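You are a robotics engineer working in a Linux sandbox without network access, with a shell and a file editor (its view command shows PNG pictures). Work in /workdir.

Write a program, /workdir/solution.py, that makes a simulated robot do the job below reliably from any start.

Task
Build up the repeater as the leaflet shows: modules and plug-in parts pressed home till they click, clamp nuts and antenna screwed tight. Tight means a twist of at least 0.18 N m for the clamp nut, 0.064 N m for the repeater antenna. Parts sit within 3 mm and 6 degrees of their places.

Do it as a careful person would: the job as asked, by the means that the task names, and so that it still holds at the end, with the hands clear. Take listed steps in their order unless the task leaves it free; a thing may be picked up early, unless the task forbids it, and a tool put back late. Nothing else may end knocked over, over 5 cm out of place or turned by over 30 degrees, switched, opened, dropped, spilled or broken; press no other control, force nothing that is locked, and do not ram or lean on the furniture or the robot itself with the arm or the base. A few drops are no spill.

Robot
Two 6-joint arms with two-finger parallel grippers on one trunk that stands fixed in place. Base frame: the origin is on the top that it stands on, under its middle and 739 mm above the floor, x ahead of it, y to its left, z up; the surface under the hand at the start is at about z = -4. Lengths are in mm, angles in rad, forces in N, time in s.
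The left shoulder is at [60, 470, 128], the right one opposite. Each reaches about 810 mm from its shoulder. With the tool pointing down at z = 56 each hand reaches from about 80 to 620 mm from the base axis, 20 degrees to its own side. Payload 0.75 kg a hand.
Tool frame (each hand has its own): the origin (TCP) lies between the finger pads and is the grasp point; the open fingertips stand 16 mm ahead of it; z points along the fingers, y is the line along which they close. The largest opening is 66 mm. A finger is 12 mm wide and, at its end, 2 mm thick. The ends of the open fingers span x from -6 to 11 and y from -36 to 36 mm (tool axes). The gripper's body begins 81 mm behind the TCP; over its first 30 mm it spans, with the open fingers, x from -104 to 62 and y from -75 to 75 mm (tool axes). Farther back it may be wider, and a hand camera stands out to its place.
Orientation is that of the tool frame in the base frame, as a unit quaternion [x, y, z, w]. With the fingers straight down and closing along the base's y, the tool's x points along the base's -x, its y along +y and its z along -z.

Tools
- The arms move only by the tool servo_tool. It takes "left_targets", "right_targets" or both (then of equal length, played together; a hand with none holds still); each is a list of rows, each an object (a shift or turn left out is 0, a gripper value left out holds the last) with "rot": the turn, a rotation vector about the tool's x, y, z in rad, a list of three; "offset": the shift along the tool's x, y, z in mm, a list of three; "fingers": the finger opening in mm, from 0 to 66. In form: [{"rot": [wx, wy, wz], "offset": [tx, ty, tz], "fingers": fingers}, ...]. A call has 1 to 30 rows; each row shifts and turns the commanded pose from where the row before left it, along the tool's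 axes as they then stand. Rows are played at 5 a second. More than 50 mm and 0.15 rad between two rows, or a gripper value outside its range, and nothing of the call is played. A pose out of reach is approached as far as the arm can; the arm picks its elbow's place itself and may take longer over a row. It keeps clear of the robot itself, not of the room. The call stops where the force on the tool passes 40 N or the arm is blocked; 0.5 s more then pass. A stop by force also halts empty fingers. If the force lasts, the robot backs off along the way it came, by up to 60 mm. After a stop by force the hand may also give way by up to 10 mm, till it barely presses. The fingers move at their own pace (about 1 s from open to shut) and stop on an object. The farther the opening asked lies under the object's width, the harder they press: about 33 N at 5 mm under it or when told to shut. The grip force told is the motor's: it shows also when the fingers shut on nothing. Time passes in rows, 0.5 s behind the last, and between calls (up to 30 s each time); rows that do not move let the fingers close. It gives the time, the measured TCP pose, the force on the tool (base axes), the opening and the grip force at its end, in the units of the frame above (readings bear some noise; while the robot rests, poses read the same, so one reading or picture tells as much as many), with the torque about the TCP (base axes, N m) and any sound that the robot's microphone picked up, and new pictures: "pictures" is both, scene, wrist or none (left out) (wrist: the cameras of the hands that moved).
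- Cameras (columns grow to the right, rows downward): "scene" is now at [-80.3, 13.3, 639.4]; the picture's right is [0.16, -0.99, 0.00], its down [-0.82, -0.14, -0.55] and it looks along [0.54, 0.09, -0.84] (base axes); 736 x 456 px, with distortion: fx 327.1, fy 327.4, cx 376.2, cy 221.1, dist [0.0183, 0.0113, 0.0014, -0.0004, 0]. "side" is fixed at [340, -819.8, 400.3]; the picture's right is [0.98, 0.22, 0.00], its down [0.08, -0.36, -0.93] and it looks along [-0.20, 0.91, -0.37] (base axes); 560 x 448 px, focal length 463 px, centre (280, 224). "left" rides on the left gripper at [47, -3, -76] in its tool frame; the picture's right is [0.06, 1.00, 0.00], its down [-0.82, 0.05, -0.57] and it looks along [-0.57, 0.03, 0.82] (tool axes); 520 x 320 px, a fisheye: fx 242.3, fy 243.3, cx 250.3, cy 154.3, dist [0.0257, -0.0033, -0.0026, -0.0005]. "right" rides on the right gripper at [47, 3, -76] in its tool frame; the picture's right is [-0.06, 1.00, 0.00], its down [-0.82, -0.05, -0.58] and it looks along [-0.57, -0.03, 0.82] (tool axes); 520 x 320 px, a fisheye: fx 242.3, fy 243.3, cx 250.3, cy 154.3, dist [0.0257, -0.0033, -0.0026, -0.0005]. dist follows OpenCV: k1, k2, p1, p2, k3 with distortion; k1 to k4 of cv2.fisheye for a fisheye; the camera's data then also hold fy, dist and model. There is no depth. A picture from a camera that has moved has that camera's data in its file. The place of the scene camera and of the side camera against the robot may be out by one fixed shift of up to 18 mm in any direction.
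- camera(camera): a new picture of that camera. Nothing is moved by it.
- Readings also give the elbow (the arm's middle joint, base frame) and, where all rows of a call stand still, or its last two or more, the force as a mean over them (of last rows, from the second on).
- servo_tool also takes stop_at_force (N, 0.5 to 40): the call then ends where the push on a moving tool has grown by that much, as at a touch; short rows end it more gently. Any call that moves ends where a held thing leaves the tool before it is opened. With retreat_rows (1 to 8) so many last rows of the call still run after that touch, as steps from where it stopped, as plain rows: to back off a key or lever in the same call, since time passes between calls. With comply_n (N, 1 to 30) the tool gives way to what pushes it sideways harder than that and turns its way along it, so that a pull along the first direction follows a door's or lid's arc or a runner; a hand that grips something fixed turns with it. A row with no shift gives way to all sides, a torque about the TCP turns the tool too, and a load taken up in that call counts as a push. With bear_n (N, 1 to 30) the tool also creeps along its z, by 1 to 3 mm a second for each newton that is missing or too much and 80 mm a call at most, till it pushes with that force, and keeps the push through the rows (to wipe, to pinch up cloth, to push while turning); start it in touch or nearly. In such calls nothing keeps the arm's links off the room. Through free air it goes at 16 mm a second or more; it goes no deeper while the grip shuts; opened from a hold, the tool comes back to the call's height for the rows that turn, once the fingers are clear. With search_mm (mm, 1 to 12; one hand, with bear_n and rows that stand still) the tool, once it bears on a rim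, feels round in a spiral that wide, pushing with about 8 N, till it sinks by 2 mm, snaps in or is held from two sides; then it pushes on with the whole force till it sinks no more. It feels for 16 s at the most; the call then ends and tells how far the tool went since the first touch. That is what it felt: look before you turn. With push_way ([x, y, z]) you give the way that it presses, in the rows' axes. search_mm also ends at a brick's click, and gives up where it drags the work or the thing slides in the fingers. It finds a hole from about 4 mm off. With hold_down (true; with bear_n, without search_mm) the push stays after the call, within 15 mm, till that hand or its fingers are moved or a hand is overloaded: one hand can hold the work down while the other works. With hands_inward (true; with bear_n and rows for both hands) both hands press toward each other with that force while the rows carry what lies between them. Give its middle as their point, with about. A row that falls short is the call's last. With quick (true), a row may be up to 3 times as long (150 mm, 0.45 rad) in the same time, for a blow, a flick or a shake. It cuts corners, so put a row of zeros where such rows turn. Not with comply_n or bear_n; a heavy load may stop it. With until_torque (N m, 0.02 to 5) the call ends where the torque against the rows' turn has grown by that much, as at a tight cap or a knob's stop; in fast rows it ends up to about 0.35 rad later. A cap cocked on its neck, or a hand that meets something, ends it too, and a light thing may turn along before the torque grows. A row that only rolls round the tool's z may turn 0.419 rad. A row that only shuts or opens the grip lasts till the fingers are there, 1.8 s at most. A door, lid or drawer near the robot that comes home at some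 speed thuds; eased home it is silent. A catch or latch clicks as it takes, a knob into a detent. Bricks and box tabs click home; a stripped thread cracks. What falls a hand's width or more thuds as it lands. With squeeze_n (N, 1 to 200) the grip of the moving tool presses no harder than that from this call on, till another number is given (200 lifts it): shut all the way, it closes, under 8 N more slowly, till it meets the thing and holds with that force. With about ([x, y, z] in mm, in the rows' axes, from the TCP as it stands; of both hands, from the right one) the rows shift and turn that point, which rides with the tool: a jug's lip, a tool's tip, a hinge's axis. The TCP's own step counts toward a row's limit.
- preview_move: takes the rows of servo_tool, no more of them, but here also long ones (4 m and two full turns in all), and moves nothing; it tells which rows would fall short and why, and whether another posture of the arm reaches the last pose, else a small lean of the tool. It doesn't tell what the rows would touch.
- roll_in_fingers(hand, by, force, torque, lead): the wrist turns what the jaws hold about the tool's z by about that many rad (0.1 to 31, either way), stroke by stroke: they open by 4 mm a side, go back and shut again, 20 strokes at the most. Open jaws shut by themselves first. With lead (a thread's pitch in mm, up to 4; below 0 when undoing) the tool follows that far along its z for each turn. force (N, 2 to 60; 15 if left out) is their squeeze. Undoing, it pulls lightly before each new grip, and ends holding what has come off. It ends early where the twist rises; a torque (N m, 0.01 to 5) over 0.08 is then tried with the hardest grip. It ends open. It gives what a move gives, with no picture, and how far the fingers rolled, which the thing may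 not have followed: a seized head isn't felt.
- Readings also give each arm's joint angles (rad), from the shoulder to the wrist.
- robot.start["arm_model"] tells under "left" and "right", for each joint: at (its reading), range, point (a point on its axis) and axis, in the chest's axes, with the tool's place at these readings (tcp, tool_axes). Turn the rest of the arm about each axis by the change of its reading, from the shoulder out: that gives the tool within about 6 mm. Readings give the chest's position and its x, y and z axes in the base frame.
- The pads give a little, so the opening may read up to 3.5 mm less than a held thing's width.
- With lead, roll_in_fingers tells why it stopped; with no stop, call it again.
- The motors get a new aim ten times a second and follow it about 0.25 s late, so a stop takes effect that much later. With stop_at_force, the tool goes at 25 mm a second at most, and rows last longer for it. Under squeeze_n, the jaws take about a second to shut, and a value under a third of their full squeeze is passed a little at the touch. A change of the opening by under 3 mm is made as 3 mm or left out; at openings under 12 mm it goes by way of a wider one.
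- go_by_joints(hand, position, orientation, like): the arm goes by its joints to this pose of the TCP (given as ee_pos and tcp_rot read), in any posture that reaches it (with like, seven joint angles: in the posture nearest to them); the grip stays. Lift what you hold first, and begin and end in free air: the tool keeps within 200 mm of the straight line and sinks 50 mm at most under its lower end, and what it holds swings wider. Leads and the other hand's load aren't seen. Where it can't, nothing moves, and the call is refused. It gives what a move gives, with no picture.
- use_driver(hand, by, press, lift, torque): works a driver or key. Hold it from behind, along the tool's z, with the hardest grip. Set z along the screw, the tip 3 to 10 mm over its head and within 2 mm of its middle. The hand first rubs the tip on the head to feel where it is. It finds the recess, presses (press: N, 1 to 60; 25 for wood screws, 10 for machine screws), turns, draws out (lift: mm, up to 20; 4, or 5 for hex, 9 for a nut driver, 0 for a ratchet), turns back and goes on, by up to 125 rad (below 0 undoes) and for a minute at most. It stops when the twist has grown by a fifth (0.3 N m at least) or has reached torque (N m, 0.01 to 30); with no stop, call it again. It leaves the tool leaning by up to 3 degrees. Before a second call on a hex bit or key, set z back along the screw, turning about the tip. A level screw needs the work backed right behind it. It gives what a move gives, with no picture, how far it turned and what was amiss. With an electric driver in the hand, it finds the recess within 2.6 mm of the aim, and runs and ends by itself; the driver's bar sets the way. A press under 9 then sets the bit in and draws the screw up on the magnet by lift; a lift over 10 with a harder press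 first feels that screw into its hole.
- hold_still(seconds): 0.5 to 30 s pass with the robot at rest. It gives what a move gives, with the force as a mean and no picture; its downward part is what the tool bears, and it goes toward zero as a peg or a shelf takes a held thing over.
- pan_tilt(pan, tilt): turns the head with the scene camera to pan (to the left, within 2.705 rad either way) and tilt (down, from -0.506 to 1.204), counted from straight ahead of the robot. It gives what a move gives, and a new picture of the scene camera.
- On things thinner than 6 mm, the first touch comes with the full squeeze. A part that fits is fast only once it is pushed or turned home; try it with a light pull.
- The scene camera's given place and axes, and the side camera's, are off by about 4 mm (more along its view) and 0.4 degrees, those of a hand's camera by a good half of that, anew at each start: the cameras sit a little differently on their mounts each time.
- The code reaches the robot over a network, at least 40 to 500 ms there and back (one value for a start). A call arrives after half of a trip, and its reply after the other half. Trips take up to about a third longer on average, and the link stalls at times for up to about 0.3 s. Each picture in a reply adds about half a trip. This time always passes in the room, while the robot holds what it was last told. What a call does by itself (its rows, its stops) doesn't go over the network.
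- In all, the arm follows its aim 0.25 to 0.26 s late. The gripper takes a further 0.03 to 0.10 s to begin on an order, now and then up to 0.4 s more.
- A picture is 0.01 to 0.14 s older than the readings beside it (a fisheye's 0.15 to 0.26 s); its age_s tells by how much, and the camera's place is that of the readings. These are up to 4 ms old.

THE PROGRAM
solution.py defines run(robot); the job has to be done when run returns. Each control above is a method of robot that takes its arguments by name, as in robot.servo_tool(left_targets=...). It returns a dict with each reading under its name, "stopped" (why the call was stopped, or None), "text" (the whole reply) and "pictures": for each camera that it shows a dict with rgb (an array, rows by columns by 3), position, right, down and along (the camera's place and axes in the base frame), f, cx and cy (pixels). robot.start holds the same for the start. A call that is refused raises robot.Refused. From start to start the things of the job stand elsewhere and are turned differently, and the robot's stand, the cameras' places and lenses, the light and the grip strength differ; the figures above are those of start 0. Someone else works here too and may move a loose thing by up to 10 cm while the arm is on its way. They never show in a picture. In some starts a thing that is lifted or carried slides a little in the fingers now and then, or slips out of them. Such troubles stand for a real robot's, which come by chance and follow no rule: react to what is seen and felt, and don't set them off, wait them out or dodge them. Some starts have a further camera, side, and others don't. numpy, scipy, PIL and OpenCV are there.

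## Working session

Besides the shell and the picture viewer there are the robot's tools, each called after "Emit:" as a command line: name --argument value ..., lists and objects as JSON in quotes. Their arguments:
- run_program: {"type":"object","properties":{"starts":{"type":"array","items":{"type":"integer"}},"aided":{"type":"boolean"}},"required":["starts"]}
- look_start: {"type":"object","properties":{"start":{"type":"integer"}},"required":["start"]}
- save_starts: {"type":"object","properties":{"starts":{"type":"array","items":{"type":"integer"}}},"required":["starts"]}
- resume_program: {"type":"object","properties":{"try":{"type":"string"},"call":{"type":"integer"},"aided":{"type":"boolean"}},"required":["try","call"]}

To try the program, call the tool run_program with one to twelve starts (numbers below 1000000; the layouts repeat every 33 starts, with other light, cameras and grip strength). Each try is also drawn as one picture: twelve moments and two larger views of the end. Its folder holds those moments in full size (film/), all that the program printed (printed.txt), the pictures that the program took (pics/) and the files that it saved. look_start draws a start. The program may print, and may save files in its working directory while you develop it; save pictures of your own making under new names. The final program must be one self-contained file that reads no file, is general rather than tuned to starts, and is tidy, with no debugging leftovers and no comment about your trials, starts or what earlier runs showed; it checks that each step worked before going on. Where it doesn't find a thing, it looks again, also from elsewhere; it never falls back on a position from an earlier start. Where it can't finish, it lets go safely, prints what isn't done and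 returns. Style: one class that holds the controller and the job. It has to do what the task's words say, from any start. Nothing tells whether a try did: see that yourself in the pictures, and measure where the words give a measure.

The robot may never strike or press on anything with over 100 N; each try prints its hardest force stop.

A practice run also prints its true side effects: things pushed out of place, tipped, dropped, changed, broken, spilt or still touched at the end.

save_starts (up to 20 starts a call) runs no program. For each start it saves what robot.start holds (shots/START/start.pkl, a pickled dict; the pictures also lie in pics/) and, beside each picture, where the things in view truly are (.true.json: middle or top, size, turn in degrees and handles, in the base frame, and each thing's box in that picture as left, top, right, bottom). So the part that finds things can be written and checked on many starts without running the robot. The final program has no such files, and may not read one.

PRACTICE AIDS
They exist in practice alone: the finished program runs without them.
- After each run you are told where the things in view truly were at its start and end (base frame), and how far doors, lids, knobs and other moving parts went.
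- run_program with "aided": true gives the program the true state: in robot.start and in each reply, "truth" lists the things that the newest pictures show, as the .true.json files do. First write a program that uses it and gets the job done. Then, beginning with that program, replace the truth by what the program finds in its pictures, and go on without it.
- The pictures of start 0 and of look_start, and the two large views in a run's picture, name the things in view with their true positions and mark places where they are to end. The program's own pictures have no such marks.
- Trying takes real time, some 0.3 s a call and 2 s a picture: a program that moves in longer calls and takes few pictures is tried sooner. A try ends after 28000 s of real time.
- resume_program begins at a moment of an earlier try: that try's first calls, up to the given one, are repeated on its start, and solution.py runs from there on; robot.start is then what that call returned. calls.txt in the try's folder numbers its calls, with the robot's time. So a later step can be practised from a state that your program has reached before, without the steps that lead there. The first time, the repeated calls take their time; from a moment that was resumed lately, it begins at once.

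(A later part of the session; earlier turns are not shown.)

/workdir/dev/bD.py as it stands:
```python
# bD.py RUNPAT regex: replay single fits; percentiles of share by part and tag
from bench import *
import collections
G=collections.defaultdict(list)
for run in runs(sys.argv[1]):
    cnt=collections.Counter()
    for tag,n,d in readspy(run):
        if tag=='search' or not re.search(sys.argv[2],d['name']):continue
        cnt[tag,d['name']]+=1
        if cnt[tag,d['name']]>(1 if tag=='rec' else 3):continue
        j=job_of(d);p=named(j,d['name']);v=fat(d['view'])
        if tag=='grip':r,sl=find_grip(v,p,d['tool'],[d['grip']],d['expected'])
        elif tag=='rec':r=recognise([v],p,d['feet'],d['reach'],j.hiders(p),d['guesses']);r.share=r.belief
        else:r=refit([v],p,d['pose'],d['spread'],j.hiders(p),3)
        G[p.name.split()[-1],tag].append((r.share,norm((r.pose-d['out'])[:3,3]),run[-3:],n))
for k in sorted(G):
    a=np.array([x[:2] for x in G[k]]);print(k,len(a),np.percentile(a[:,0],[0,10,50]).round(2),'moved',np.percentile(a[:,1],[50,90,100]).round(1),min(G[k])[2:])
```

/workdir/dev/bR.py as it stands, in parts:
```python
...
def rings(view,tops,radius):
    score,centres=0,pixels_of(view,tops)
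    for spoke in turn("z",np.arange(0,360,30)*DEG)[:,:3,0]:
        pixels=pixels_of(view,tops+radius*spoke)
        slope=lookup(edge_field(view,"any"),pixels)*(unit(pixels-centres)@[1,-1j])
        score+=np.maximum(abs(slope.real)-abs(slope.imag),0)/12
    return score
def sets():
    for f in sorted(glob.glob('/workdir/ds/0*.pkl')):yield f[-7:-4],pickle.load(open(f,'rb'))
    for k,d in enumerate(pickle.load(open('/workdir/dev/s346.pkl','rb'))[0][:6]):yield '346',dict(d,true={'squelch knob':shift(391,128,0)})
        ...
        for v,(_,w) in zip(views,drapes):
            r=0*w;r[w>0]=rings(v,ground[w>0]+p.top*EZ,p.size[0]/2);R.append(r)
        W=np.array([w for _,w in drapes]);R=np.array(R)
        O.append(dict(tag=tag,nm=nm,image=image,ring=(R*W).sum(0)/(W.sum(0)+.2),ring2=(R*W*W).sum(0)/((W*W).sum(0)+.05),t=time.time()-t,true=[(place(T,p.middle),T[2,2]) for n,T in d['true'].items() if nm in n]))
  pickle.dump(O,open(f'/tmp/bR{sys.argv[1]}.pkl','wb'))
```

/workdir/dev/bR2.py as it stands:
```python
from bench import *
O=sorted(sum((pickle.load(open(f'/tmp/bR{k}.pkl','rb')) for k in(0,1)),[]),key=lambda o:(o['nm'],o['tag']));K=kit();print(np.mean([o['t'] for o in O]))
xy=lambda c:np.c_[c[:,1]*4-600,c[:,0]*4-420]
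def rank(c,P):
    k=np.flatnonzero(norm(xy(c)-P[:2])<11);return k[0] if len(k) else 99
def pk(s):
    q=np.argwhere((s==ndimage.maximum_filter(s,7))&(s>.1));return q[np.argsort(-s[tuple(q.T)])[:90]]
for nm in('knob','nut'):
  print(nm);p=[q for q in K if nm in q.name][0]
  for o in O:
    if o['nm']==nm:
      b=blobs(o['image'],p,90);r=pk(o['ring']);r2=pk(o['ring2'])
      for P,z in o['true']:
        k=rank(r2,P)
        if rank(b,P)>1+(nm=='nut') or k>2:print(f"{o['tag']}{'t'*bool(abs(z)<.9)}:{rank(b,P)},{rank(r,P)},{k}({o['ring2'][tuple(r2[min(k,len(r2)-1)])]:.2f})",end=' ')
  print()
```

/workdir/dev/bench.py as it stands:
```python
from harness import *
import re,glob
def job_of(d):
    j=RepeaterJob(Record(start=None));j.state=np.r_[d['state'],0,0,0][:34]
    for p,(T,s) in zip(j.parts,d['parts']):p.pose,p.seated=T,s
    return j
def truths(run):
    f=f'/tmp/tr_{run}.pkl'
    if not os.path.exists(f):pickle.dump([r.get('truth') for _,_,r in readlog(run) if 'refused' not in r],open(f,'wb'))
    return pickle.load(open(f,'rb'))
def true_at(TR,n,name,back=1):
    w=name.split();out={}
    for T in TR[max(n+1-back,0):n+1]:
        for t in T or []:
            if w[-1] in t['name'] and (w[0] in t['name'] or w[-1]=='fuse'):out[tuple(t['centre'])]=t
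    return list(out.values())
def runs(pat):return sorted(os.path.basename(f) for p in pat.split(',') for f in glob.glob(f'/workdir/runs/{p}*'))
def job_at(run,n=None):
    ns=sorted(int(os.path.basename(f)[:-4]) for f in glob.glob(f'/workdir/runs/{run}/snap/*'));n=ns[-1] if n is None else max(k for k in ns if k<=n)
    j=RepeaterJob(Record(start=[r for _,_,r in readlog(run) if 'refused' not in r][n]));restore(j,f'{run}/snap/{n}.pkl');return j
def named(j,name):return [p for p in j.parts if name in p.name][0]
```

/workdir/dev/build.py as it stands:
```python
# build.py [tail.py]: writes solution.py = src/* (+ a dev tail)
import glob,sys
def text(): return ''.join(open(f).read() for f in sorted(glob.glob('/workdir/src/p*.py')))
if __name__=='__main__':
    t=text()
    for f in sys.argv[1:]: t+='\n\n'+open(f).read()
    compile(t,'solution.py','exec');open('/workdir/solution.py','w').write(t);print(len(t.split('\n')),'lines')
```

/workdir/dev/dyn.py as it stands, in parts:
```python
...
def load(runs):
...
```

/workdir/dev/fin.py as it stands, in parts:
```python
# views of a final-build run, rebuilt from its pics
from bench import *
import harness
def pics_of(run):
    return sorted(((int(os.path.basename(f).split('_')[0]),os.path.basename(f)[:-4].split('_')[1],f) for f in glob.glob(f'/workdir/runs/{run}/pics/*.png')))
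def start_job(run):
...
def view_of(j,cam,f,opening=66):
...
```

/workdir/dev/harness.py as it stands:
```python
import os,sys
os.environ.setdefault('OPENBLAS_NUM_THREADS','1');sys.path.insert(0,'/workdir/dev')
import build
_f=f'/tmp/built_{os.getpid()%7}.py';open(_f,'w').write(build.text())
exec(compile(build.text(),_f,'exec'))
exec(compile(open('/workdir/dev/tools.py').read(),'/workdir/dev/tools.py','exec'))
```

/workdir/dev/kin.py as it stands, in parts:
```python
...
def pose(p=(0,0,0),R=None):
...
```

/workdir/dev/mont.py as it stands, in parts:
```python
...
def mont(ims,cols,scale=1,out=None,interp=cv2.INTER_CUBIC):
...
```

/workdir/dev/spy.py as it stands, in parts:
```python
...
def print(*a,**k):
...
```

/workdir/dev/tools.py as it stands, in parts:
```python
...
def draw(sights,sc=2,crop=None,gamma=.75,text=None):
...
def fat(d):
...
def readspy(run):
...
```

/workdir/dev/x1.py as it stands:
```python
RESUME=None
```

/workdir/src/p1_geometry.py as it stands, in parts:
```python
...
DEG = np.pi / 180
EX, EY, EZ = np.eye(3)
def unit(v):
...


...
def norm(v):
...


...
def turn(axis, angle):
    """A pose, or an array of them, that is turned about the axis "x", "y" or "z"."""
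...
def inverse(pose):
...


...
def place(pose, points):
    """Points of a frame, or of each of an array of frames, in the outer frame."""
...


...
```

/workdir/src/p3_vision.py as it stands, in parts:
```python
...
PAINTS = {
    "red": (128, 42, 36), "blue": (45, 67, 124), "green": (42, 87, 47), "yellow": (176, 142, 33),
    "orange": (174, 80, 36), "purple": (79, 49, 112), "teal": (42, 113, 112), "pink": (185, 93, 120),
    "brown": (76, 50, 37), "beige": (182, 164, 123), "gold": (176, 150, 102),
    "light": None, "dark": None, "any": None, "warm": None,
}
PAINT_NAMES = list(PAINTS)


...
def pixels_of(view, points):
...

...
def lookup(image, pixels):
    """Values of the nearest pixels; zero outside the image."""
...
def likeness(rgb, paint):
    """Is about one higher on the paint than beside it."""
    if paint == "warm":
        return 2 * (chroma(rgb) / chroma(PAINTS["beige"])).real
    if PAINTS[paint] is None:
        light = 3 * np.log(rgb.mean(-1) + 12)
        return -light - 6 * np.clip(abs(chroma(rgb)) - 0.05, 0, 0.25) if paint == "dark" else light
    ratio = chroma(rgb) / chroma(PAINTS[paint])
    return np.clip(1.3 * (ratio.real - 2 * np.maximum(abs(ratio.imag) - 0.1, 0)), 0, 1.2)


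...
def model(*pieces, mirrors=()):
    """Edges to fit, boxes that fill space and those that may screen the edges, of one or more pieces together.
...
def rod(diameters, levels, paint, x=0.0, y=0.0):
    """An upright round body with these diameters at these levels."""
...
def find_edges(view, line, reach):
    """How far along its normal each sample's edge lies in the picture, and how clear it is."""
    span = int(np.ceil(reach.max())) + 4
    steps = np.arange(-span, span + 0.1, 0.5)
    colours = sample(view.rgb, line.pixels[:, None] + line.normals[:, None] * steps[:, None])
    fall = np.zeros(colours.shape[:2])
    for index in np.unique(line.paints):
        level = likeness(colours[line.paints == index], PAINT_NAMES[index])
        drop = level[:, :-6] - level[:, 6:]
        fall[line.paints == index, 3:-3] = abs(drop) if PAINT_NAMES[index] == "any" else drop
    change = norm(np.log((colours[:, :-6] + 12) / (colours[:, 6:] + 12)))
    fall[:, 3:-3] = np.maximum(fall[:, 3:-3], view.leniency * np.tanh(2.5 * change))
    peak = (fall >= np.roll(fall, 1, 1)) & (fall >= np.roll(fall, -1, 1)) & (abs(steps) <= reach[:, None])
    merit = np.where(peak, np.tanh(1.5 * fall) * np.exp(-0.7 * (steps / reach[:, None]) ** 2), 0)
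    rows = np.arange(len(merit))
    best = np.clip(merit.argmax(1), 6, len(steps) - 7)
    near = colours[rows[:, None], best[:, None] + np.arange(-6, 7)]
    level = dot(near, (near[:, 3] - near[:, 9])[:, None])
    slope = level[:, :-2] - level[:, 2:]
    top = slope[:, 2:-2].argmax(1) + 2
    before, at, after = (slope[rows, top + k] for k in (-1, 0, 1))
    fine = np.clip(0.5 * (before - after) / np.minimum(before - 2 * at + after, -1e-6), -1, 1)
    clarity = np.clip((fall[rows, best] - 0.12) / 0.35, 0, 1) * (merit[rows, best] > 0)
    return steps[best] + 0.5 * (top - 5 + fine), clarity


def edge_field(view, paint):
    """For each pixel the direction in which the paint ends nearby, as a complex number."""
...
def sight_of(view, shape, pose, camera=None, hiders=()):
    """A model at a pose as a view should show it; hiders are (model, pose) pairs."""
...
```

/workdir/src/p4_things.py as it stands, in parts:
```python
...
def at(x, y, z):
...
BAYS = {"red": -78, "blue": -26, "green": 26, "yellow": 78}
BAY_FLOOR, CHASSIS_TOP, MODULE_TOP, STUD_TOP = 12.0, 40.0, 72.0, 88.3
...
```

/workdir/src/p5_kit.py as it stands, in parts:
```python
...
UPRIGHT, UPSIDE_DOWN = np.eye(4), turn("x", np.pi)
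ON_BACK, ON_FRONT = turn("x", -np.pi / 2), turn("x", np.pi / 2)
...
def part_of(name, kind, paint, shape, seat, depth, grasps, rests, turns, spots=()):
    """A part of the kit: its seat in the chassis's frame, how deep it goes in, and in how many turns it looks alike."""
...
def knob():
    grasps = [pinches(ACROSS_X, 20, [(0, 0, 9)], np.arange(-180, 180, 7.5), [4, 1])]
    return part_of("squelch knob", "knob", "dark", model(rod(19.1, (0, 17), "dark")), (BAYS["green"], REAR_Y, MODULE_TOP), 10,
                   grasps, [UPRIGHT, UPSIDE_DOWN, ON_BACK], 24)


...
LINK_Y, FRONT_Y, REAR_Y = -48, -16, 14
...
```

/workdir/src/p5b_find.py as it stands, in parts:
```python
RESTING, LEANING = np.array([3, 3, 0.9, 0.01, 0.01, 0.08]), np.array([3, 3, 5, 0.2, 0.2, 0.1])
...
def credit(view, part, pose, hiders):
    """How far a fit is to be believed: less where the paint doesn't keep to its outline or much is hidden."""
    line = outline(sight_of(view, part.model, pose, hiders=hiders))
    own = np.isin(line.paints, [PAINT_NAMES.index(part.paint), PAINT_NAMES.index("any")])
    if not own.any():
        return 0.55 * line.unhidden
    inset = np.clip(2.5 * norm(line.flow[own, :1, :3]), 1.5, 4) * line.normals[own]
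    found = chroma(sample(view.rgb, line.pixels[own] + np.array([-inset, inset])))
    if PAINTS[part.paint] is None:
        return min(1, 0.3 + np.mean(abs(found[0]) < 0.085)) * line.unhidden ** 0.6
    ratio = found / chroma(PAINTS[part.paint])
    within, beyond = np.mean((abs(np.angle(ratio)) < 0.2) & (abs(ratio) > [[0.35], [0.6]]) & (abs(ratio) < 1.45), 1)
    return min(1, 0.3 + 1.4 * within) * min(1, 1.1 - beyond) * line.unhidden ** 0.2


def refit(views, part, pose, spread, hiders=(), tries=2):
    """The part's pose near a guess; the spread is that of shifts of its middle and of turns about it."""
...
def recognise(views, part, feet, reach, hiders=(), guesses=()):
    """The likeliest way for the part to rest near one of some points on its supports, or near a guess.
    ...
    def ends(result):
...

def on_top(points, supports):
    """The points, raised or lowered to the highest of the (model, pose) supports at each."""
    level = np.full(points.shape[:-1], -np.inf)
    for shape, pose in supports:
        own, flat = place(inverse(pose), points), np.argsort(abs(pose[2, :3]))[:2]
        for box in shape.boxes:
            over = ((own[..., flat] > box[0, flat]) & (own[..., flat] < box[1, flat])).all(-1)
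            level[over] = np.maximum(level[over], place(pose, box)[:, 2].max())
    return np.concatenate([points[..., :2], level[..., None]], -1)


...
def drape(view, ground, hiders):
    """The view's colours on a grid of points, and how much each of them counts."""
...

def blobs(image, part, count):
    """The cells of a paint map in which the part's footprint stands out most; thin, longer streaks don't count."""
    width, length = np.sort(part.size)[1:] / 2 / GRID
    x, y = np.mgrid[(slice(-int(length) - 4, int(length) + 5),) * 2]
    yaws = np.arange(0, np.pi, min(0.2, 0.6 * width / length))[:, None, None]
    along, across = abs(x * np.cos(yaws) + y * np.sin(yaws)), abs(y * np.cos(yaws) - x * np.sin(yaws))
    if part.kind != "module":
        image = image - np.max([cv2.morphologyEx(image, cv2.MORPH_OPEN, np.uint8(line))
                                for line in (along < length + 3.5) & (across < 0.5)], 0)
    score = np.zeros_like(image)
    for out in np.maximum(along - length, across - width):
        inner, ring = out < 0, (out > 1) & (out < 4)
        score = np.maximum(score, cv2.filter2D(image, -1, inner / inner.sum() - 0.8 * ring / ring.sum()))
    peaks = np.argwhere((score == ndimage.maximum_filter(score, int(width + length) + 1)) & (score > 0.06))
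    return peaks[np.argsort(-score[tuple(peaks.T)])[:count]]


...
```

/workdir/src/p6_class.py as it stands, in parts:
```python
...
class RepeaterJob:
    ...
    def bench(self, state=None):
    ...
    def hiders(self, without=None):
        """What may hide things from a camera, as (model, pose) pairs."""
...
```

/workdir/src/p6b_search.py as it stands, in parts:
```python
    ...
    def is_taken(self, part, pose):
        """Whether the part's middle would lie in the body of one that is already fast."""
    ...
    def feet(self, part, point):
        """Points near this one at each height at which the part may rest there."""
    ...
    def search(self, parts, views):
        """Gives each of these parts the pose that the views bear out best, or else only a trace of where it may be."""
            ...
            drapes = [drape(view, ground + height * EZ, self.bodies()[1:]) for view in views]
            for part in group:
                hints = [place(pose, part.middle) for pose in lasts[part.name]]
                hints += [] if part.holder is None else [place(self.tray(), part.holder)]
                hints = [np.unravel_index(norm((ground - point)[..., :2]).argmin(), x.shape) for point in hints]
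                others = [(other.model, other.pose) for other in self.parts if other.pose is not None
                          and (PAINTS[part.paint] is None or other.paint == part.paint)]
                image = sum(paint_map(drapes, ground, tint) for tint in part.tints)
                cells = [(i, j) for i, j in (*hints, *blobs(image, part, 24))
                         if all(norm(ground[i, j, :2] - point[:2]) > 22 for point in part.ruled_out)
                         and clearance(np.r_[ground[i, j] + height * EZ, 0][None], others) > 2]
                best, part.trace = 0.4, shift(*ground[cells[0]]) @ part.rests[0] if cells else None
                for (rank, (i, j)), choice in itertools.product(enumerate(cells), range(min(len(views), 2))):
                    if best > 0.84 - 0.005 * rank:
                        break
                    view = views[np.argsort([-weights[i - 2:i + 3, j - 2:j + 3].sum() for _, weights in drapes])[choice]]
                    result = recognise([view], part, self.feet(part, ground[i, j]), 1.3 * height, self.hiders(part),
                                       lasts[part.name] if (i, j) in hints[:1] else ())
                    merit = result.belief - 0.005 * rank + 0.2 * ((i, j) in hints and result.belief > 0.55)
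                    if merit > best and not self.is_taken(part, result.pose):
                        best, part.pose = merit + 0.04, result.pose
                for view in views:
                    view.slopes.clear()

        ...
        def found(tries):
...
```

```bash
cd /workdir/dev && python - <<'E'
t=open('bR.py').read()
t=t.replace("r=0*w;r[w>0]=rings(v,ground[w>0]+p.top*EZ,p.size[0]/2);R.append(r)","r=0*w;r[w>0]=np.max([rings(v,ground[w>0]+at(a,b,p.top),p.size[0]/2) for a in(-1,1) for b in(-1,1)],0);R.append(r)")
t=t.replace("ring2=(R*W*W).sum(0)/((W*W).sum(0)+.05)","ring2=np.sqrt((cv2.dilate(R.transpose(1,2,0),np.uint8([[0,1,0],[1,1,1],[0,1,0]])).transpose(2,0,1)*R*W).sum(0)/(W.sum(0)+.2))")
open('bR.py','w').write(t)
E
(python bR.py 0 & python bR.py 1; wait); python bR2.py; grep -h "knob" ../runs/030_start296/dbg.txt | head -8 | cut -c1-150;  grep -h "knob" ../runs/033_start302/dbg.txt | head -12 | cut -c1-150
```

```text
0.4901720815234714
knob
250:4,3,3(0.50) 253:2,2,3(0.54) 254:0,4,3(0.54) 269:2,1,1(0.55) 272:0,5,3(0.50) 281:0,3,3(0.50) 283:0,4,3(0.49) 284:2,0,1(0.56) 286:1,2,3(0.57) 289:1,3,3(0.54) 290:0,4,3(0.54) 292t:4,99,99(0.26) 293:1,4,3(0.54) 296:99,99,99(0.29) 300:0,6,5(0.48) 302:30,1,1(0.55) 309:1,99,3(0.50) 310:0,5,5(0.50) 313:17,99,99(0.29) 314:2,3,4(0.53) 320:0,7,4(0.52) 322:3,3,4(0.52) 325t:7,21,21(0.42) 346:99,1,2(0.55) 346:99,5,6(0.48) 346:99,6,5(0.47) 346:99,99,99(0.29) 346:28,3,4(0.50) 346:99,5,13(0.45) 
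nut
251:5,2,2(0.55) 254:5,2,2(0.64) 255:3,0,0(0.77) 255:31,51,54(0.31) 265:3,0,0(0.73) 268:3,0,0(0.77) 269:5,3,3(0.56) 269:4,0,0(0.72) 281:3,0,0(0.76) 282:3,2,2(0.69) 283:3,1,0(0.71) 284:99,99,99(0.27) 284:6,1,1(0.64) 288t:12,28,26(0.38) 289:3,0,0(0.71) 290:3,2,2(0.64) 291:3,2,2(0.53) 292:4,1,1(0.61) 293:4,1,1(0.68) 294:3,0,0(0.74) 294:4,7,9(0.44) 295:5,2,2(0.55) 297:3,0,0(0.69) 298:3,0,0(0.75) 299:5,2,2(0.71) 302:4,3,4(0.52) 303:4,1,1(0.70) 308:4,4,2(0.54) 311:7,2,2(0.60) 312:3,0,0(0.77) 312:4,2,2(0.58) 313:3,0,0(0.79) 314:3,0,0(0.73) 318:4,1,1(0.74) 320:3,4,4(0.61) 321t:10,42,47(0.33) 325:4,1,1(0.62) 
#20 78  found squelch knob [ 383. -155.    8.] .93*
#676 1635 BEGIN squelch knob
#677 1640  inspect squelch knob right 0.00 True [ 387. -144.    8.] [0. 0. 1.] [0.0]
#680 1654 SEARCH squelch knob [ 307. -177.    8.] .00 .00 .92*
#681 1661  inspect squelch knob right 0.93 True [ 308. -177.    8.] [-0.  0.  1.] [0.93]
#681 1661 PLAN squelch knob right w20 c0.2 g0.0 -15>-15 seat
#706 1726 DONE squelch knob
#19 77  found squelch knob [456. -63.  10.] .35 .40 .52 .26 .14 .02 .25 .30 .32 .27 .15 .01 .11 .28 .50 .49 .63* .28 .43 .43 .45 .51 .36 .34 .30 .46 .
#543 1318  inspect squelch knob right 0.34 False [452. -65.  10.] [-0. -1. -0.] [0.38]
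#544 1320  neighbour squelch knob 0.41/25
#545 1322  inspect squelch knob right 0.35 False [458. -65.  10.] [-0. -1. -0.] [0.46]
#614 1491 BEGIN squelch knob
#617 1506  inspect squelch knob right 0.00 False [447. -52.  10.] [0. 1. 0.] [0.0]
#620 1518 SEARCH squelch knob [387.  84.  27.] .00 .02 .56* .00 .25 .23 .27 .00 .54 .00 .22 .23 .27 .00 .40 .32 .23 .18 .60 .11 .59 .50 .38 .27 .18 .0
#621 1527  inspect squelch knob right 0.40 False [386.  89.  39.] [-0. -0.  1.] [0.46]
#622 1532  inspect squelch knob right 0.41 True [391.  89.  27.] [-0. -1.  0.] [0.45, 0.77]
#622 1532 SEARCH squelch knob [335. 148.   8.] .94*
#623 1539  inspect squelch knob right 0.71 True [335. 148.   8.] [-0.  0.  1.] [0.71]
#625 1547  inspect squelch knob right 0.81 True [335. 148.   8.] [0. 0. 1.] [0.7, 0.88]
```

```bash
cd /workdir/dev && python - <<'E'
t=open('bR.py').read()
t=t.replace("for a in(-1,1) for b in(-1,1)]","for a in(0,) for b in(0,)]")
open('bR.py','w').write(t)
E
(python bR.py 0 & python bR.py 1; wait); cat > bR3.py <<'E'
exec(open('bR2.py').read().split("for nm in('knob'")[0])
def pk(s):
    q=np.argwhere((s==ndimage.maximum_filter(s,7))&(s>.01));return q[np.argsort(-s[tuple(q.T)])[:90]]
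for nm in('knob','nut'):
  p=[q for q in K if nm in q.name][0];S=[o for o in O if o['nm']==nm and o['tag'] not in('296',)]
  for o in S:o['b']=blobs(o['image'],p,90)
  for name,f in dict(ring=lambda o:o['ring'],a=lambda o:o['ring']+.2*np.minimum(cv2.blur(o['image'],(5,5)),1),b=lambda o:o['ring']+.5*np.minimum(cv2.blur(o['image'],(5,5)),.5),
        c=lambda o:o['ring']-cv2.blur(o['ring'],(15,15)),d=lambda o:o['ring']-cv2.blur(o['ring'],(15,15))+.2*np.minimum(cv2.blur(o['image'],(5,5)),1)).items():
    print(nm,name,*[f"{o['tag']}:{rank(o['b'],P)},{rank(pk(f(o)),P)}" for o in S for P,z in o['true'] if rank(o['b'],P)>6],'|',np.percentile([rank(pk(f(o)),P) for o in S for P,z in o['true']],[50,75,90]))
S=[o for o in O if o['nm']=='knob' and o['tag'] in('346',)]
mont([np.uint8(np.clip(o[k][::-1]*s,0,255)) for k,s in(('image',170),('ring',500)) for o in (S[0],S[3])],2,2,'/workdir/v/a.png')
E
python bR3.py
```

```text
0.15248845304761613
knob ring 302:30,1 313:17,99 325:7,24 346:99,0 346:99,5 346:99,1 346:99,99 346:28,0 346:99,2 | [2.  4.  9.6]
knob a 302:30,0 313:17,99 325:7,8 346:99,0 346:99,0 346:99,0 346:99,99 346:28,0 346:99,1 | [0.  1.  3.4]
knob b 302:30,0 313:17,99 325:7,14 346:99,0 346:99,1 346:99,1 346:99,99 346:28,0 346:99,1 | [0.  1.  6.2]
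knob c 302:30,3 313:17,99 325:7,6 346:99,0 346:99,6 346:99,3 346:99,99 346:28,1 346:99,2 | [2.  4.  7.4]
knob d 302:30,0 313:17,99 325:7,1 346:99,0 346:99,0 346:99,1 346:99,99 346:28,0 346:99,1 | [0. 0. 2.]
nut ring 255:31,99 284:99,99 288:12,99 311:7,2 321:10,43 | [0. 1. 4.]
nut a 255:31,99 284:99,99 288:12,21 311:7,1 321:10,20 | [0. 1. 2.]
nut b 255:31,99 284:99,99 288:12,15 311:7,1 321:10,16 | [0. 1. 2.]
nut c 255:31,99 284:99,99 288:12,99 311:7,3 321:10,29 | [1. 1. 3.]
nut d 255:31,99 284:99,99 288:12,19 311:7,2 321:10,20 | [1. 1. 2.]
```

View /workdir/v/a.png

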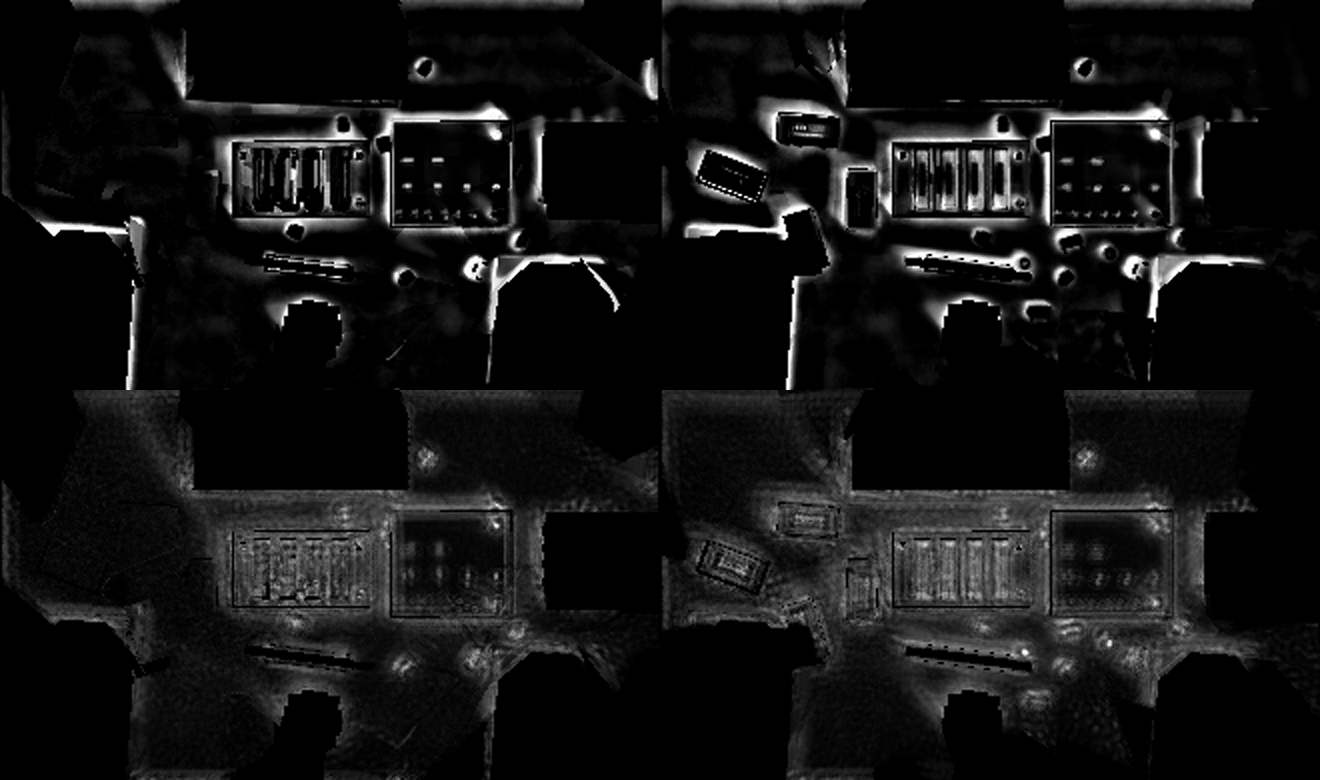

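```bash
cd /workdir/dev && cat > e1.py <<'E'
from ed import *
S('''    peaks = np.argwhere((score == ndimage.maximum_filter(score, int(width + length) + 1)) & (score > 0.06))
    return peaks[np.argsort(-score[tuple(peaks.T)])[:count]]
''','''    return peaks(score, int(width + length) + 1)[:count]


def rings(views, drapes, ground, image, part, count):
    """The cells in which a standing round part shows best by the rim of its top, which may mirror a lamp."""
    total = np.zeros(image.shape)
    for view, (_, weights) in zip(views, drapes):
        seen = weights > 0
        tops = ground[seen] + part.top * EZ
        centres = pixels_of(view, tops)
        for spoke in turn("z", np.arange(0, 360, 30) * DEG)[:, :3, 0]:
            pixels = pixels_of(view, tops + part.size[0] / 2 * spoke)
            slope = lookup(edge_field(view, "any"), pixels) * (unit(pixels - centres) @ [1, -1j])
            total[seen] += weights[seen] * np.maximum(abs(slope.real) - abs(slope.imag), 0) / 12
    score = total / (sum(weights for _, weights in drapes) + 0.2)
    return peaks(score - cv2.blur(score, (15, 15)) + 0.2 * np.minimum(cv2.blur(image, (5, 5)), 1), 7)[:count]
''')
S('''def blobs(image''','''def peaks(score, width):
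    """The cells that are the highest within a width, the best first."""
    cells = np.argwhere((score == ndimage.maximum_filter(score, width)) & (score > 0.06))
    return [tuple(cell) for cell in cells[np.argsort(-score[tuple(cells.T)])]]


def blobs(image''')
S('''                cells = [(i, j) for i, j in (*hints, *blobs(image, part, 24))
''','''                rounds = rings(views, drapes, ground, image, part, 4) if part.kind in ("nut", "knob") else []
                cells = [(i, j) for i, j in hints + rounds + blobs(image, part, 24)
''')
S('''    return part_of("squelch knob", "knob", "dark", model(rod(19.1, (0, 17), "dark")), (BAYS["green"], REAR_Y, MODULE_TOP), 10,
                   grasps, [UPRIGHT, UPSIDE_DOWN, ON_BACK], 24)''','''    body = rod(19.1, (0, 17), "dark")
    # An end that mirrors a lamp is lighter than the shade beside it.
    body.edges[abs(body.edges[:, 8]) > 0.5, 14] = PAINT_NAMES.index("any")
    return part_of("squelch knob", "knob", "dark", model(body), (BAYS["green"], REAR_Y, MODULE_TOP), 10, grasps,
                   [UPRIGHT, UPSIDE_DOWN, ON_BACK], 24)''')
E
python bD.py 031,033_start31 knob > /tmp/old.txt; python e1.py; cat > bS.py <<'E'
# candidates of a search with their shares in the best views
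import harness
from bR import *
c0=harness.recognise;R=[];O=[]
def rec(vs,part,feet,reach,hiders,*a):
    r=c0(vs,part,feet,reach,hiders,*a)
    if r.belief>.35:
        P=place(r.pose,part.middle)+at(0,0,4);g=P+np.array([[(a,b,0) for a in(-6,0,6)] for b in(-6,0,6)])
        ws=np.array([drape(v,g,hiders)[1].mean() for v in VIEWS]);ks=[k for k in np.argsort(-ws) if VIEWS[k] is not vs[0]][:3]
        q=refit([VIEWS[k] for k in ks]+vs,part,r.pose,RESTING,hiders,0)
        R.append(dict(belief=r.belief,share=r.share,found=q.found,sought=q.sought,pose=r.pose,q=q.pose,taken=J.is_taken(part,r.pose)))
    r.belief=min(r.belief,.5) if FULL else r.belief
    return r
harness.recognise=rec
HARD={'knob':('302','313','325','292','346','250'),'left clamp':('255','288','321','311','294'),'black':('314','248','281','268')}
for tag,d in list(sets())[int(sys.argv[1])::2]:
    VIEWS=[fat(v) for v in d['views']]
    for nm in HARD:
        J=j=job_of(d);j.pads=d['pads'];p=named(j,nm);FULL=tag in HARD[nm]
        Ts=[T for n,T in d['true'].items() if nm.split()[-1] in n]
        if not Ts:continue
        for q in j.parts:
            if q.kind=='nut' and p.kind=='nut':q.pose=None
        p.pose=None;R=[];j.search([p],VIEWS)
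        for r in R:
            r['pose'],r['q']=inverse(j.bench())@r['pose'],inverse(j.bench())@r['q'];e=[norm(place(r['pose'],p.middle)-place(T,p.middle)) for T in Ts];r['err'],r['which']=min(e),np.argmin(e)
        O.append(dict(tag=tag,nm=nm,full=FULL,R=R,n=len(Ts)))
pickle.dump(O,open(f'/tmp/bS{sys.argv[1]}.pkl','wb'))
E
(python bS.py 0 & python bS.py 1; wait); python bD.py 031,033_start31 knob; cat /tmp/old.txt
```

```text
('knob', 'approach') 12 [0.73 0.75 0.86] moved [0.1 0.3 1.1] ('292', 671)
('knob', 'check_seat') 12 [0.53 0.57 0.71] moved [1.  4.4 7.1] ('272', 747)
('knob', 'grip') 36 [0.63 0.67 0.73] moved [0.1 0.3 0.8] ('282', 621)
('knob', 'rec') 12 [0.72 0.79 0.83] moved [0.1 0.2 0.3] ('313', 431)
('knob', 'approach') 12 [0.73 0.75 0.86] moved [0.1 0.3 1.1] ('292', 671)
('knob', 'check_seat') 12 [0.62 0.63 0.73] moved [0.3 1.3 3.6] ('313', 807)
('knob', 'grip') 36 [0.63 0.68 0.73] moved [0.1 0.2 0.3] ('282', 621)
('knob', 'rec') 12 [0.72 0.79 0.84] moved [0.1 0.2 0.4] ('313', 431)
```

```bash
cd /workdir/dev && cat > bS2.py <<'E'
from bench import *
O=sorted(sum((pickle.load(open(f'/tmp/bS{k}.pkl','rb')) for k in(0,1)),[]),key=lambda o:(o['nm'],o['tag']))
def oth(r):return r['found'][:3].sum()/(r['sought'][:3].sum()+2)
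for nm in('knob','left clamp','black'):
    S=[o for o in O if o['nm']==nm]
    T=[(r['belief'],oth(r),abs(r['pose'][2,2])<.85) for o in S for r in o['R'] if r['err']<5];F=[(r['belief'],oth(r),abs(r['pose'][2,2])<.85) for o in S for r in o['R'] if r['err']>14 and r['belief']>.5 and not r['taken']]
    T,F=np.array(T),np.array(F)
    print(nm,len(T),np.percentile(T[:,0],[0,5,25,50]),np.percentile(T[:,1],[0,5,25,50]),T[:,2].mean().round(2),'F',len(F),np.percentile(F[:,0],[50,90,100]),np.percentile(F[:,1],[50,90,100]),F[:,2].mean().round(2))
    for o in S:
        if o['full']:
            f=lambda r:f"{r['belief']:.2f}/{oth(r):.2f}{'t'*bool(abs(r['pose'][2,2])<.85)}".replace('0.','.')
            print(' ',o['tag'],'T',*[f(r)+f"({r['err']:.0f})" for r in sorted((r for r in o['R'] if r['err']<14),key=lambda r:-r['belief'])[:6 if 'left' in nm else 3]],'F',*[f(r) for r in sorted((r for r in o['R'] if r['err']>=14 and not r['taken']),key=lambda r:-r['belief']-oth(r))[:3]])
E
python bS2.py
```

```text
knob 76 [0.53 0.56 0.71 0.81] [0.49 0.57 0.67 0.81] 0.36 F 82 [0.56 0.65 0.93] [0.33 0.54 0.83] 0.85
  250 T .78/.73(2) F .52/.55 .52/.52t .57/.35t
  292 T .84/.65t(1) .81/.64t(1) .71/.71t(2) F .57/.39t .46/.49 .57/.37t
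  302 T .84/.90(1) .82/.89(0) F .66/.51 .66/.51 .54/.55t
  313 T .83/.87(2) .68/.86(2) F .63/.43t .65/.35t .63/.29t
  325 T .66/.38t(5) .61/.58t(8) .59/.28t(13) F .66/.55t .62/.52t .46/.65t
  346 T .54/.50t(4) .53/.58t(1) F .57/.38t .64/.26 .42/.45
  346 T .77/.79(1) .77/.79(1) F .52/.60t .46/.63t .45/.63t
  346 T .61/.76(1) F .73/.65t .67/.39t .60/.45t
  346 T .78/.83(1) .54/.81(0) F .61/.45t .65/.32t .49/.42t
  346 T .82/.80(1) .81/.80(1) .57/.55t(3) F .55/.59t .63/.44t .63/.30t
  346 T .81/.80(1) F .63/.37t .63/.36t .46/.40t
left clamp 67 [0.48 0.66 0.92 0.94] [0.44 0.6  0.89 0.95] 0.03 F 44 [0.58 0.65 0.95] [0.28 0.4  0.92] 0.82
  255 T .94/.93(2) .94/.93(2) .89/.95(2) .89/.95(2) .41/.22(13) F .41/.50t .45/.46t .53/.35t
  288 T .94/.95(2) .94/.95(2) .89/.57t(5) .89/.57t(5) .53/.44t(2) .48/.48t(4) F .63/.37t .62/.33t .68/.24
  294 T .96/.96(1) .96/.96(1) .94/.96(1) .94/.96(1) .67/.60(2) .67/.60(2) F .56/.44t .64/.35t .69/.30t
  311 T .95/.95(1) .95/.95(1) .94/.95(1) .94/.95(1) .90/.90(2) .90/.90(2) F .60/.50 .70/.36t .66/.39
  321 T .94/.95(2) .94/.95(2) .94/.95(3) .94/.95(3) .46/.46t(7) F .58/.53 .47/.35t .47/.35
black 51 [0.5  0.73 0.81 0.9 ] [0.61 0.67 0.8  0.84] 1.0 F 1 [0.53 0.53 0.53] [0.24 0.24 0.24] 0.0
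  268 T .78/.77t(1) .75/.80t(0) F .43/.28t .39/.24t .39/.23t
  281 T .80/.70t(1) .73/.74t(1) F .40/.47t .36/.22t .36/.15t
  314 T .82/.71t(2) .62/.52t(12) F .42/.38t .44/.21t .38/.20t
```

```bash
cd /workdir/dev && cat > t92.py <<'E'
from fin import *
out,close=pickle.load(open('/workdir/dev/s346.pkl','rb'))
d=out[-1];j=job_of(d);p=named(j,'knob');T=[]
def show(v,r,j,p,t):T.append(draw([sight_of(v,p.model,r.pose,hiders=j.hiders(p))],3,200,text=t))
for v in map(fat,close):
    r=recognise([v],p,j.feet(p,place(j.bench(),at(391,128,8))),14,j.hiders(p));show(v,r,j,p,f'{v.n} {r.belief:.2f} {r.share:.2f} {r.sure} {r.pose[2,2]:.0f}')
for run,ns in(('033_start313',(719,721,774,775)),('033_start302',(623,625)),('031_start272',(747,))):
  f=f'/tmp/k_{run}.pkl'
  if not os.path.exists(f):pickle.dump([x for x in readspy(run) if x[1] in ns and x[0] in('rec','check_seat')],open(f,'wb'))
  for tag,n,d in pickle.load(open(f,'rb')):
    j=job_of(d);p=named(j,'knob');v=fat(d['view'])
    if tag=='rec':r=recognise([v],p,d['feet'],d['reach'],j.hiders(p),d['guesses']);show(v,r,j,p,f'{n} {r.belief:.2f} {r.share:.2f} {r.sure} {r.pose[2,2]:.0f}')
    else:r=refit([v],p,d['pose'],d['spread'],j.hiders(p),3);show(v,r,j,p,f'{n} {r.share:.2f}');r.pose=d['out'];show(v,r,j,p,'old')
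mont(T,7,out='/workdir/v/a.png')
E
python t92.py
```

```text
(no output)
```

View /workdir/v/a.png

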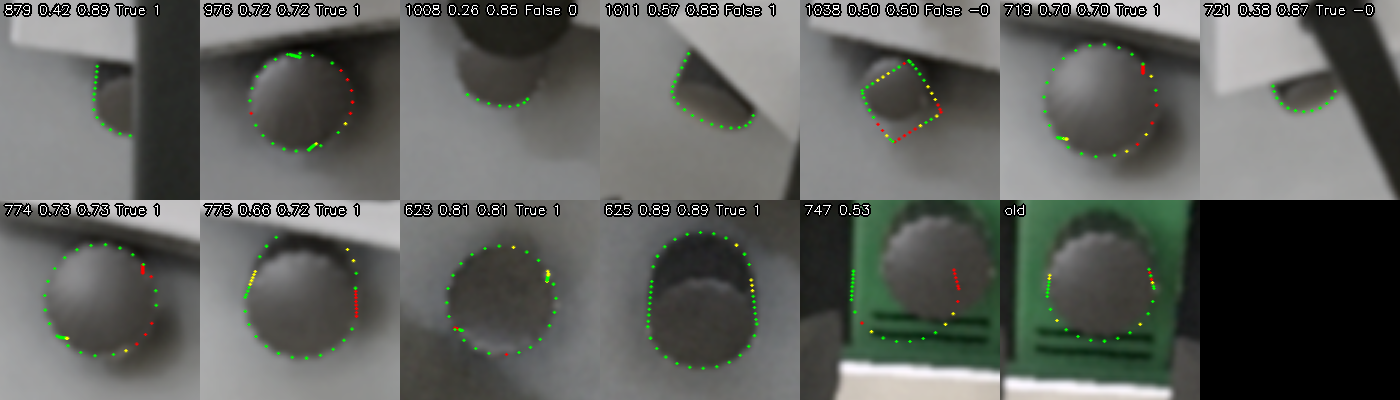

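```bash
cd /workdir/dev && cat > e2.py <<'E'
from ed import *
S('''"any": None, "warm": None,
}
PAINT_NAMES = list(PAINTS)
''','''"any": None, "warm": None, "glossy": None,
}
PAINT_NAMES = list(PAINTS)
# Bare metal and glossy black may be lighter or darker than what lies beside them.
TWO_WAY = [PAINT_NAMES.index(paint) for paint in ("any", "glossy")]
''')
S('''0, 0.25) if paint == "dark" else light''','''0, 0.25) if paint in ("dark", "glossy") else light''')
S('''if PAINT_NAMES[index] == "any" else''','''if index in TWO_WAY else''',2)
S('''PAINT_NAMES.index(part.paint), PAINT_NAMES.index("any")]''','''PAINT_NAMES.index(part.paint), *TWO_WAY]''')
S('''    # An end that mirrors a lamp is lighter than the shade beside it.
    body.edges[abs(body.edges[:, 8]) > 0.5, 14] = PAINT_NAMES.index("any")''','''    body.edges[abs(body.edges[:, 8]) > 0.5, 14] = PAINT_NAMES.index("glossy")''')
S('''def on_top(points''','''def second_opinion(views, part, result, hiders):
    """The belief in a fit to one view, averaged with how well the three best of these other views bear it out."""
    around = place(result.pose, part.middle) + np.array([[(x, y, 4) for x in (-6, 0, 6)] for y in (-6, 0, 6)])
    views = sorted(views, key=lambda view: -drape(view, around, hiders)[1].sum())[:3]
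    check = refit(views, part, result.pose, RESTING, hiders, 0)
    support = (check.found.sum() + 8 * result.share) / (check.sought.sum() + 8)
    return result.belief * (1 + support / result.share) / 2


def on_top(points''')
S('''                    merit = result.belief - 0.005''','''                    if PAINTS[part.paint] is None and len(views) > 2 and 0.4 < result.belief < 0.8:
                        others = [other for other in views if other is not view]
                        result.belief = second_opinion(others, part, result, self.hiders(part))
                    merit = result.belief - 0.005''')
E
python e2.py; python t91.py | sed 's/ \.[0-4][0-9]\b//g' | head -10;  python t92.py; python bD.py 031,033_start31 knob
```

```text
0 2s .30Tc .33c .84Tc*[392, 128, 8]
1 6s .55Tc* .52Tc
2 1s .57Tc .82Tc*[391, 127, 8]
3 1s .81Tc*[392, 128, 8]
4 1s .81Tc*[392, 128, 8]
5 6s .29Tc .62Tc* .67 .52 .55
709 1s .82Tc*[391, 128, 8]
755 1s .54c .36Tc .82Tc*[391, 129, 8]
755 1s .55c .36Tc .82Tc*[391, 129, 8]
778 1s .84Tc*[391, 128, 8]
('knob', 'approach') 12 [0.73 0.75 0.86] moved [0.1 0.3 1.1] ('292', 671)
('knob', 'check_seat') 12 [0.63 0.63 0.81] moved [0.6 1.5 7.1] ('312', 641)
('knob', 'grip') 36 [0.63 0.68 0.73] moved [0.1 0.3 0.6] ('282', 621)
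('knob', 'rec') 12 [0.72 0.79 0.84] moved [0.1 0.2 0.3] ('313', 431)
```

View /workdir/v/a.png

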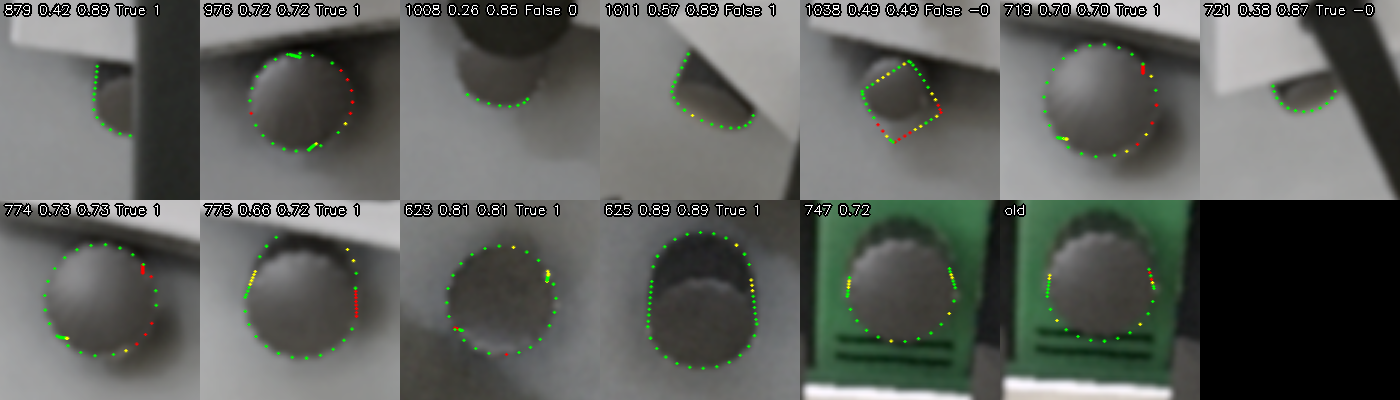

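```bash
cd /workdir && ls runs/034_start330/film; python -c "
import cv2,glob
for f in sorted(glob.glob('runs/034_start330/film/*'))[-3:]:print(f,cv2.imread(f).shape)"; ls runs/034_start330/pics | tail -6; tail -3 runs/034_start330/calls.txt; cat > dev/ends.py <<'E'
# ends.py BATCH: last wrist picture of each run (after screwing the antenna)
import sys,glob,os,cv2,numpy as np
from mont import mont
T=[]
for r in sorted(glob.glob(f'/workdir/runs/{sys.argv[1]}_*')):
    f=max(glob.glob(r+'/pics/*.png'),key=lambda f:int(os.path.basename(f).split('_')[0])) if len(sys.argv)>2 else sorted(glob.glob(r+'/film/*'))[11]
    im=cv2.imread(f)
    if len(sys.argv)<3:
        h=cv2.cvtColor(im,cv2.COLOR_BGR2HSV);m=np.float32((h[...,1]>110)&(h[...,2]>50));m[:,int(m.shape[1]*.68):]=0
        y,x=np.unravel_index(cv2.blur(m,(110,60)).argmax(),m.shape);im=cv2.resize(im[max(y-55,0):y+55,max(x-85,0):x+90],None,fx=2,fy=2,interpolation=cv2.INTER_CUBIC)
    else:im=cv2.resize(im,None,fx=.67,fy=.67,interpolation=cv2.INTER_AREA)
    im=np.uint8(255*(im/255)**.75);cv2.putText(im,r[-3:],(3,14),0,.5,(0,255,255),1);T.append(im)
mont(T,4,out='/workdir/v/a.png')
E
cd dev; python ends.py 034
```

```text
00_0s.png
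01_47s.png
02_119s.png
03_202s.png
04_320s.png
05_504s.png
06_704s.png
07_921s.png
08_1135s.png
09_1412s.png
10_1746s.png
11_2132s.png
runs/034_start330/film/09_1412s.png (400, 640, 3)
runs/034_start330/film/10_1746s.png (400, 640, 3)
runs/034_start330/film/11_2132s.png (400, 640, 3)
842_right.json
842_right.png
847_left.json
847_left.png
893_left.json
893_left.png
829 2122.4 s servo_tool
830 2127.0 s servo_tool
831 2131.4 s servo_tool
```

View /workdir/v/a.png

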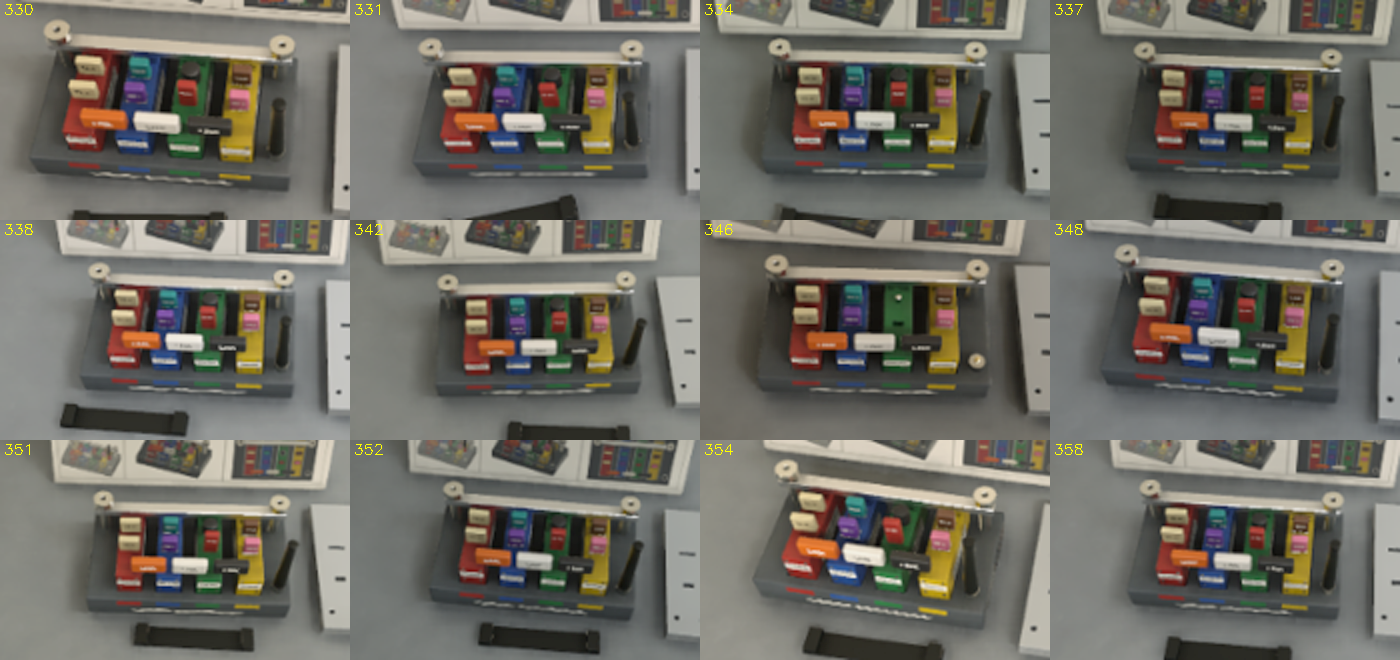

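```bash
cd /workdir && grep -l CRASH runs/03*/dbg.txt runs/02[89]*/dbg.txt; python dev/build.py && python dev/lint.py | grep -v "unused local"; python dev/build.py dev/spy.py dev/x1.py
```

```text
2213 lines
unused top run
longest line 132
2332 lines
```

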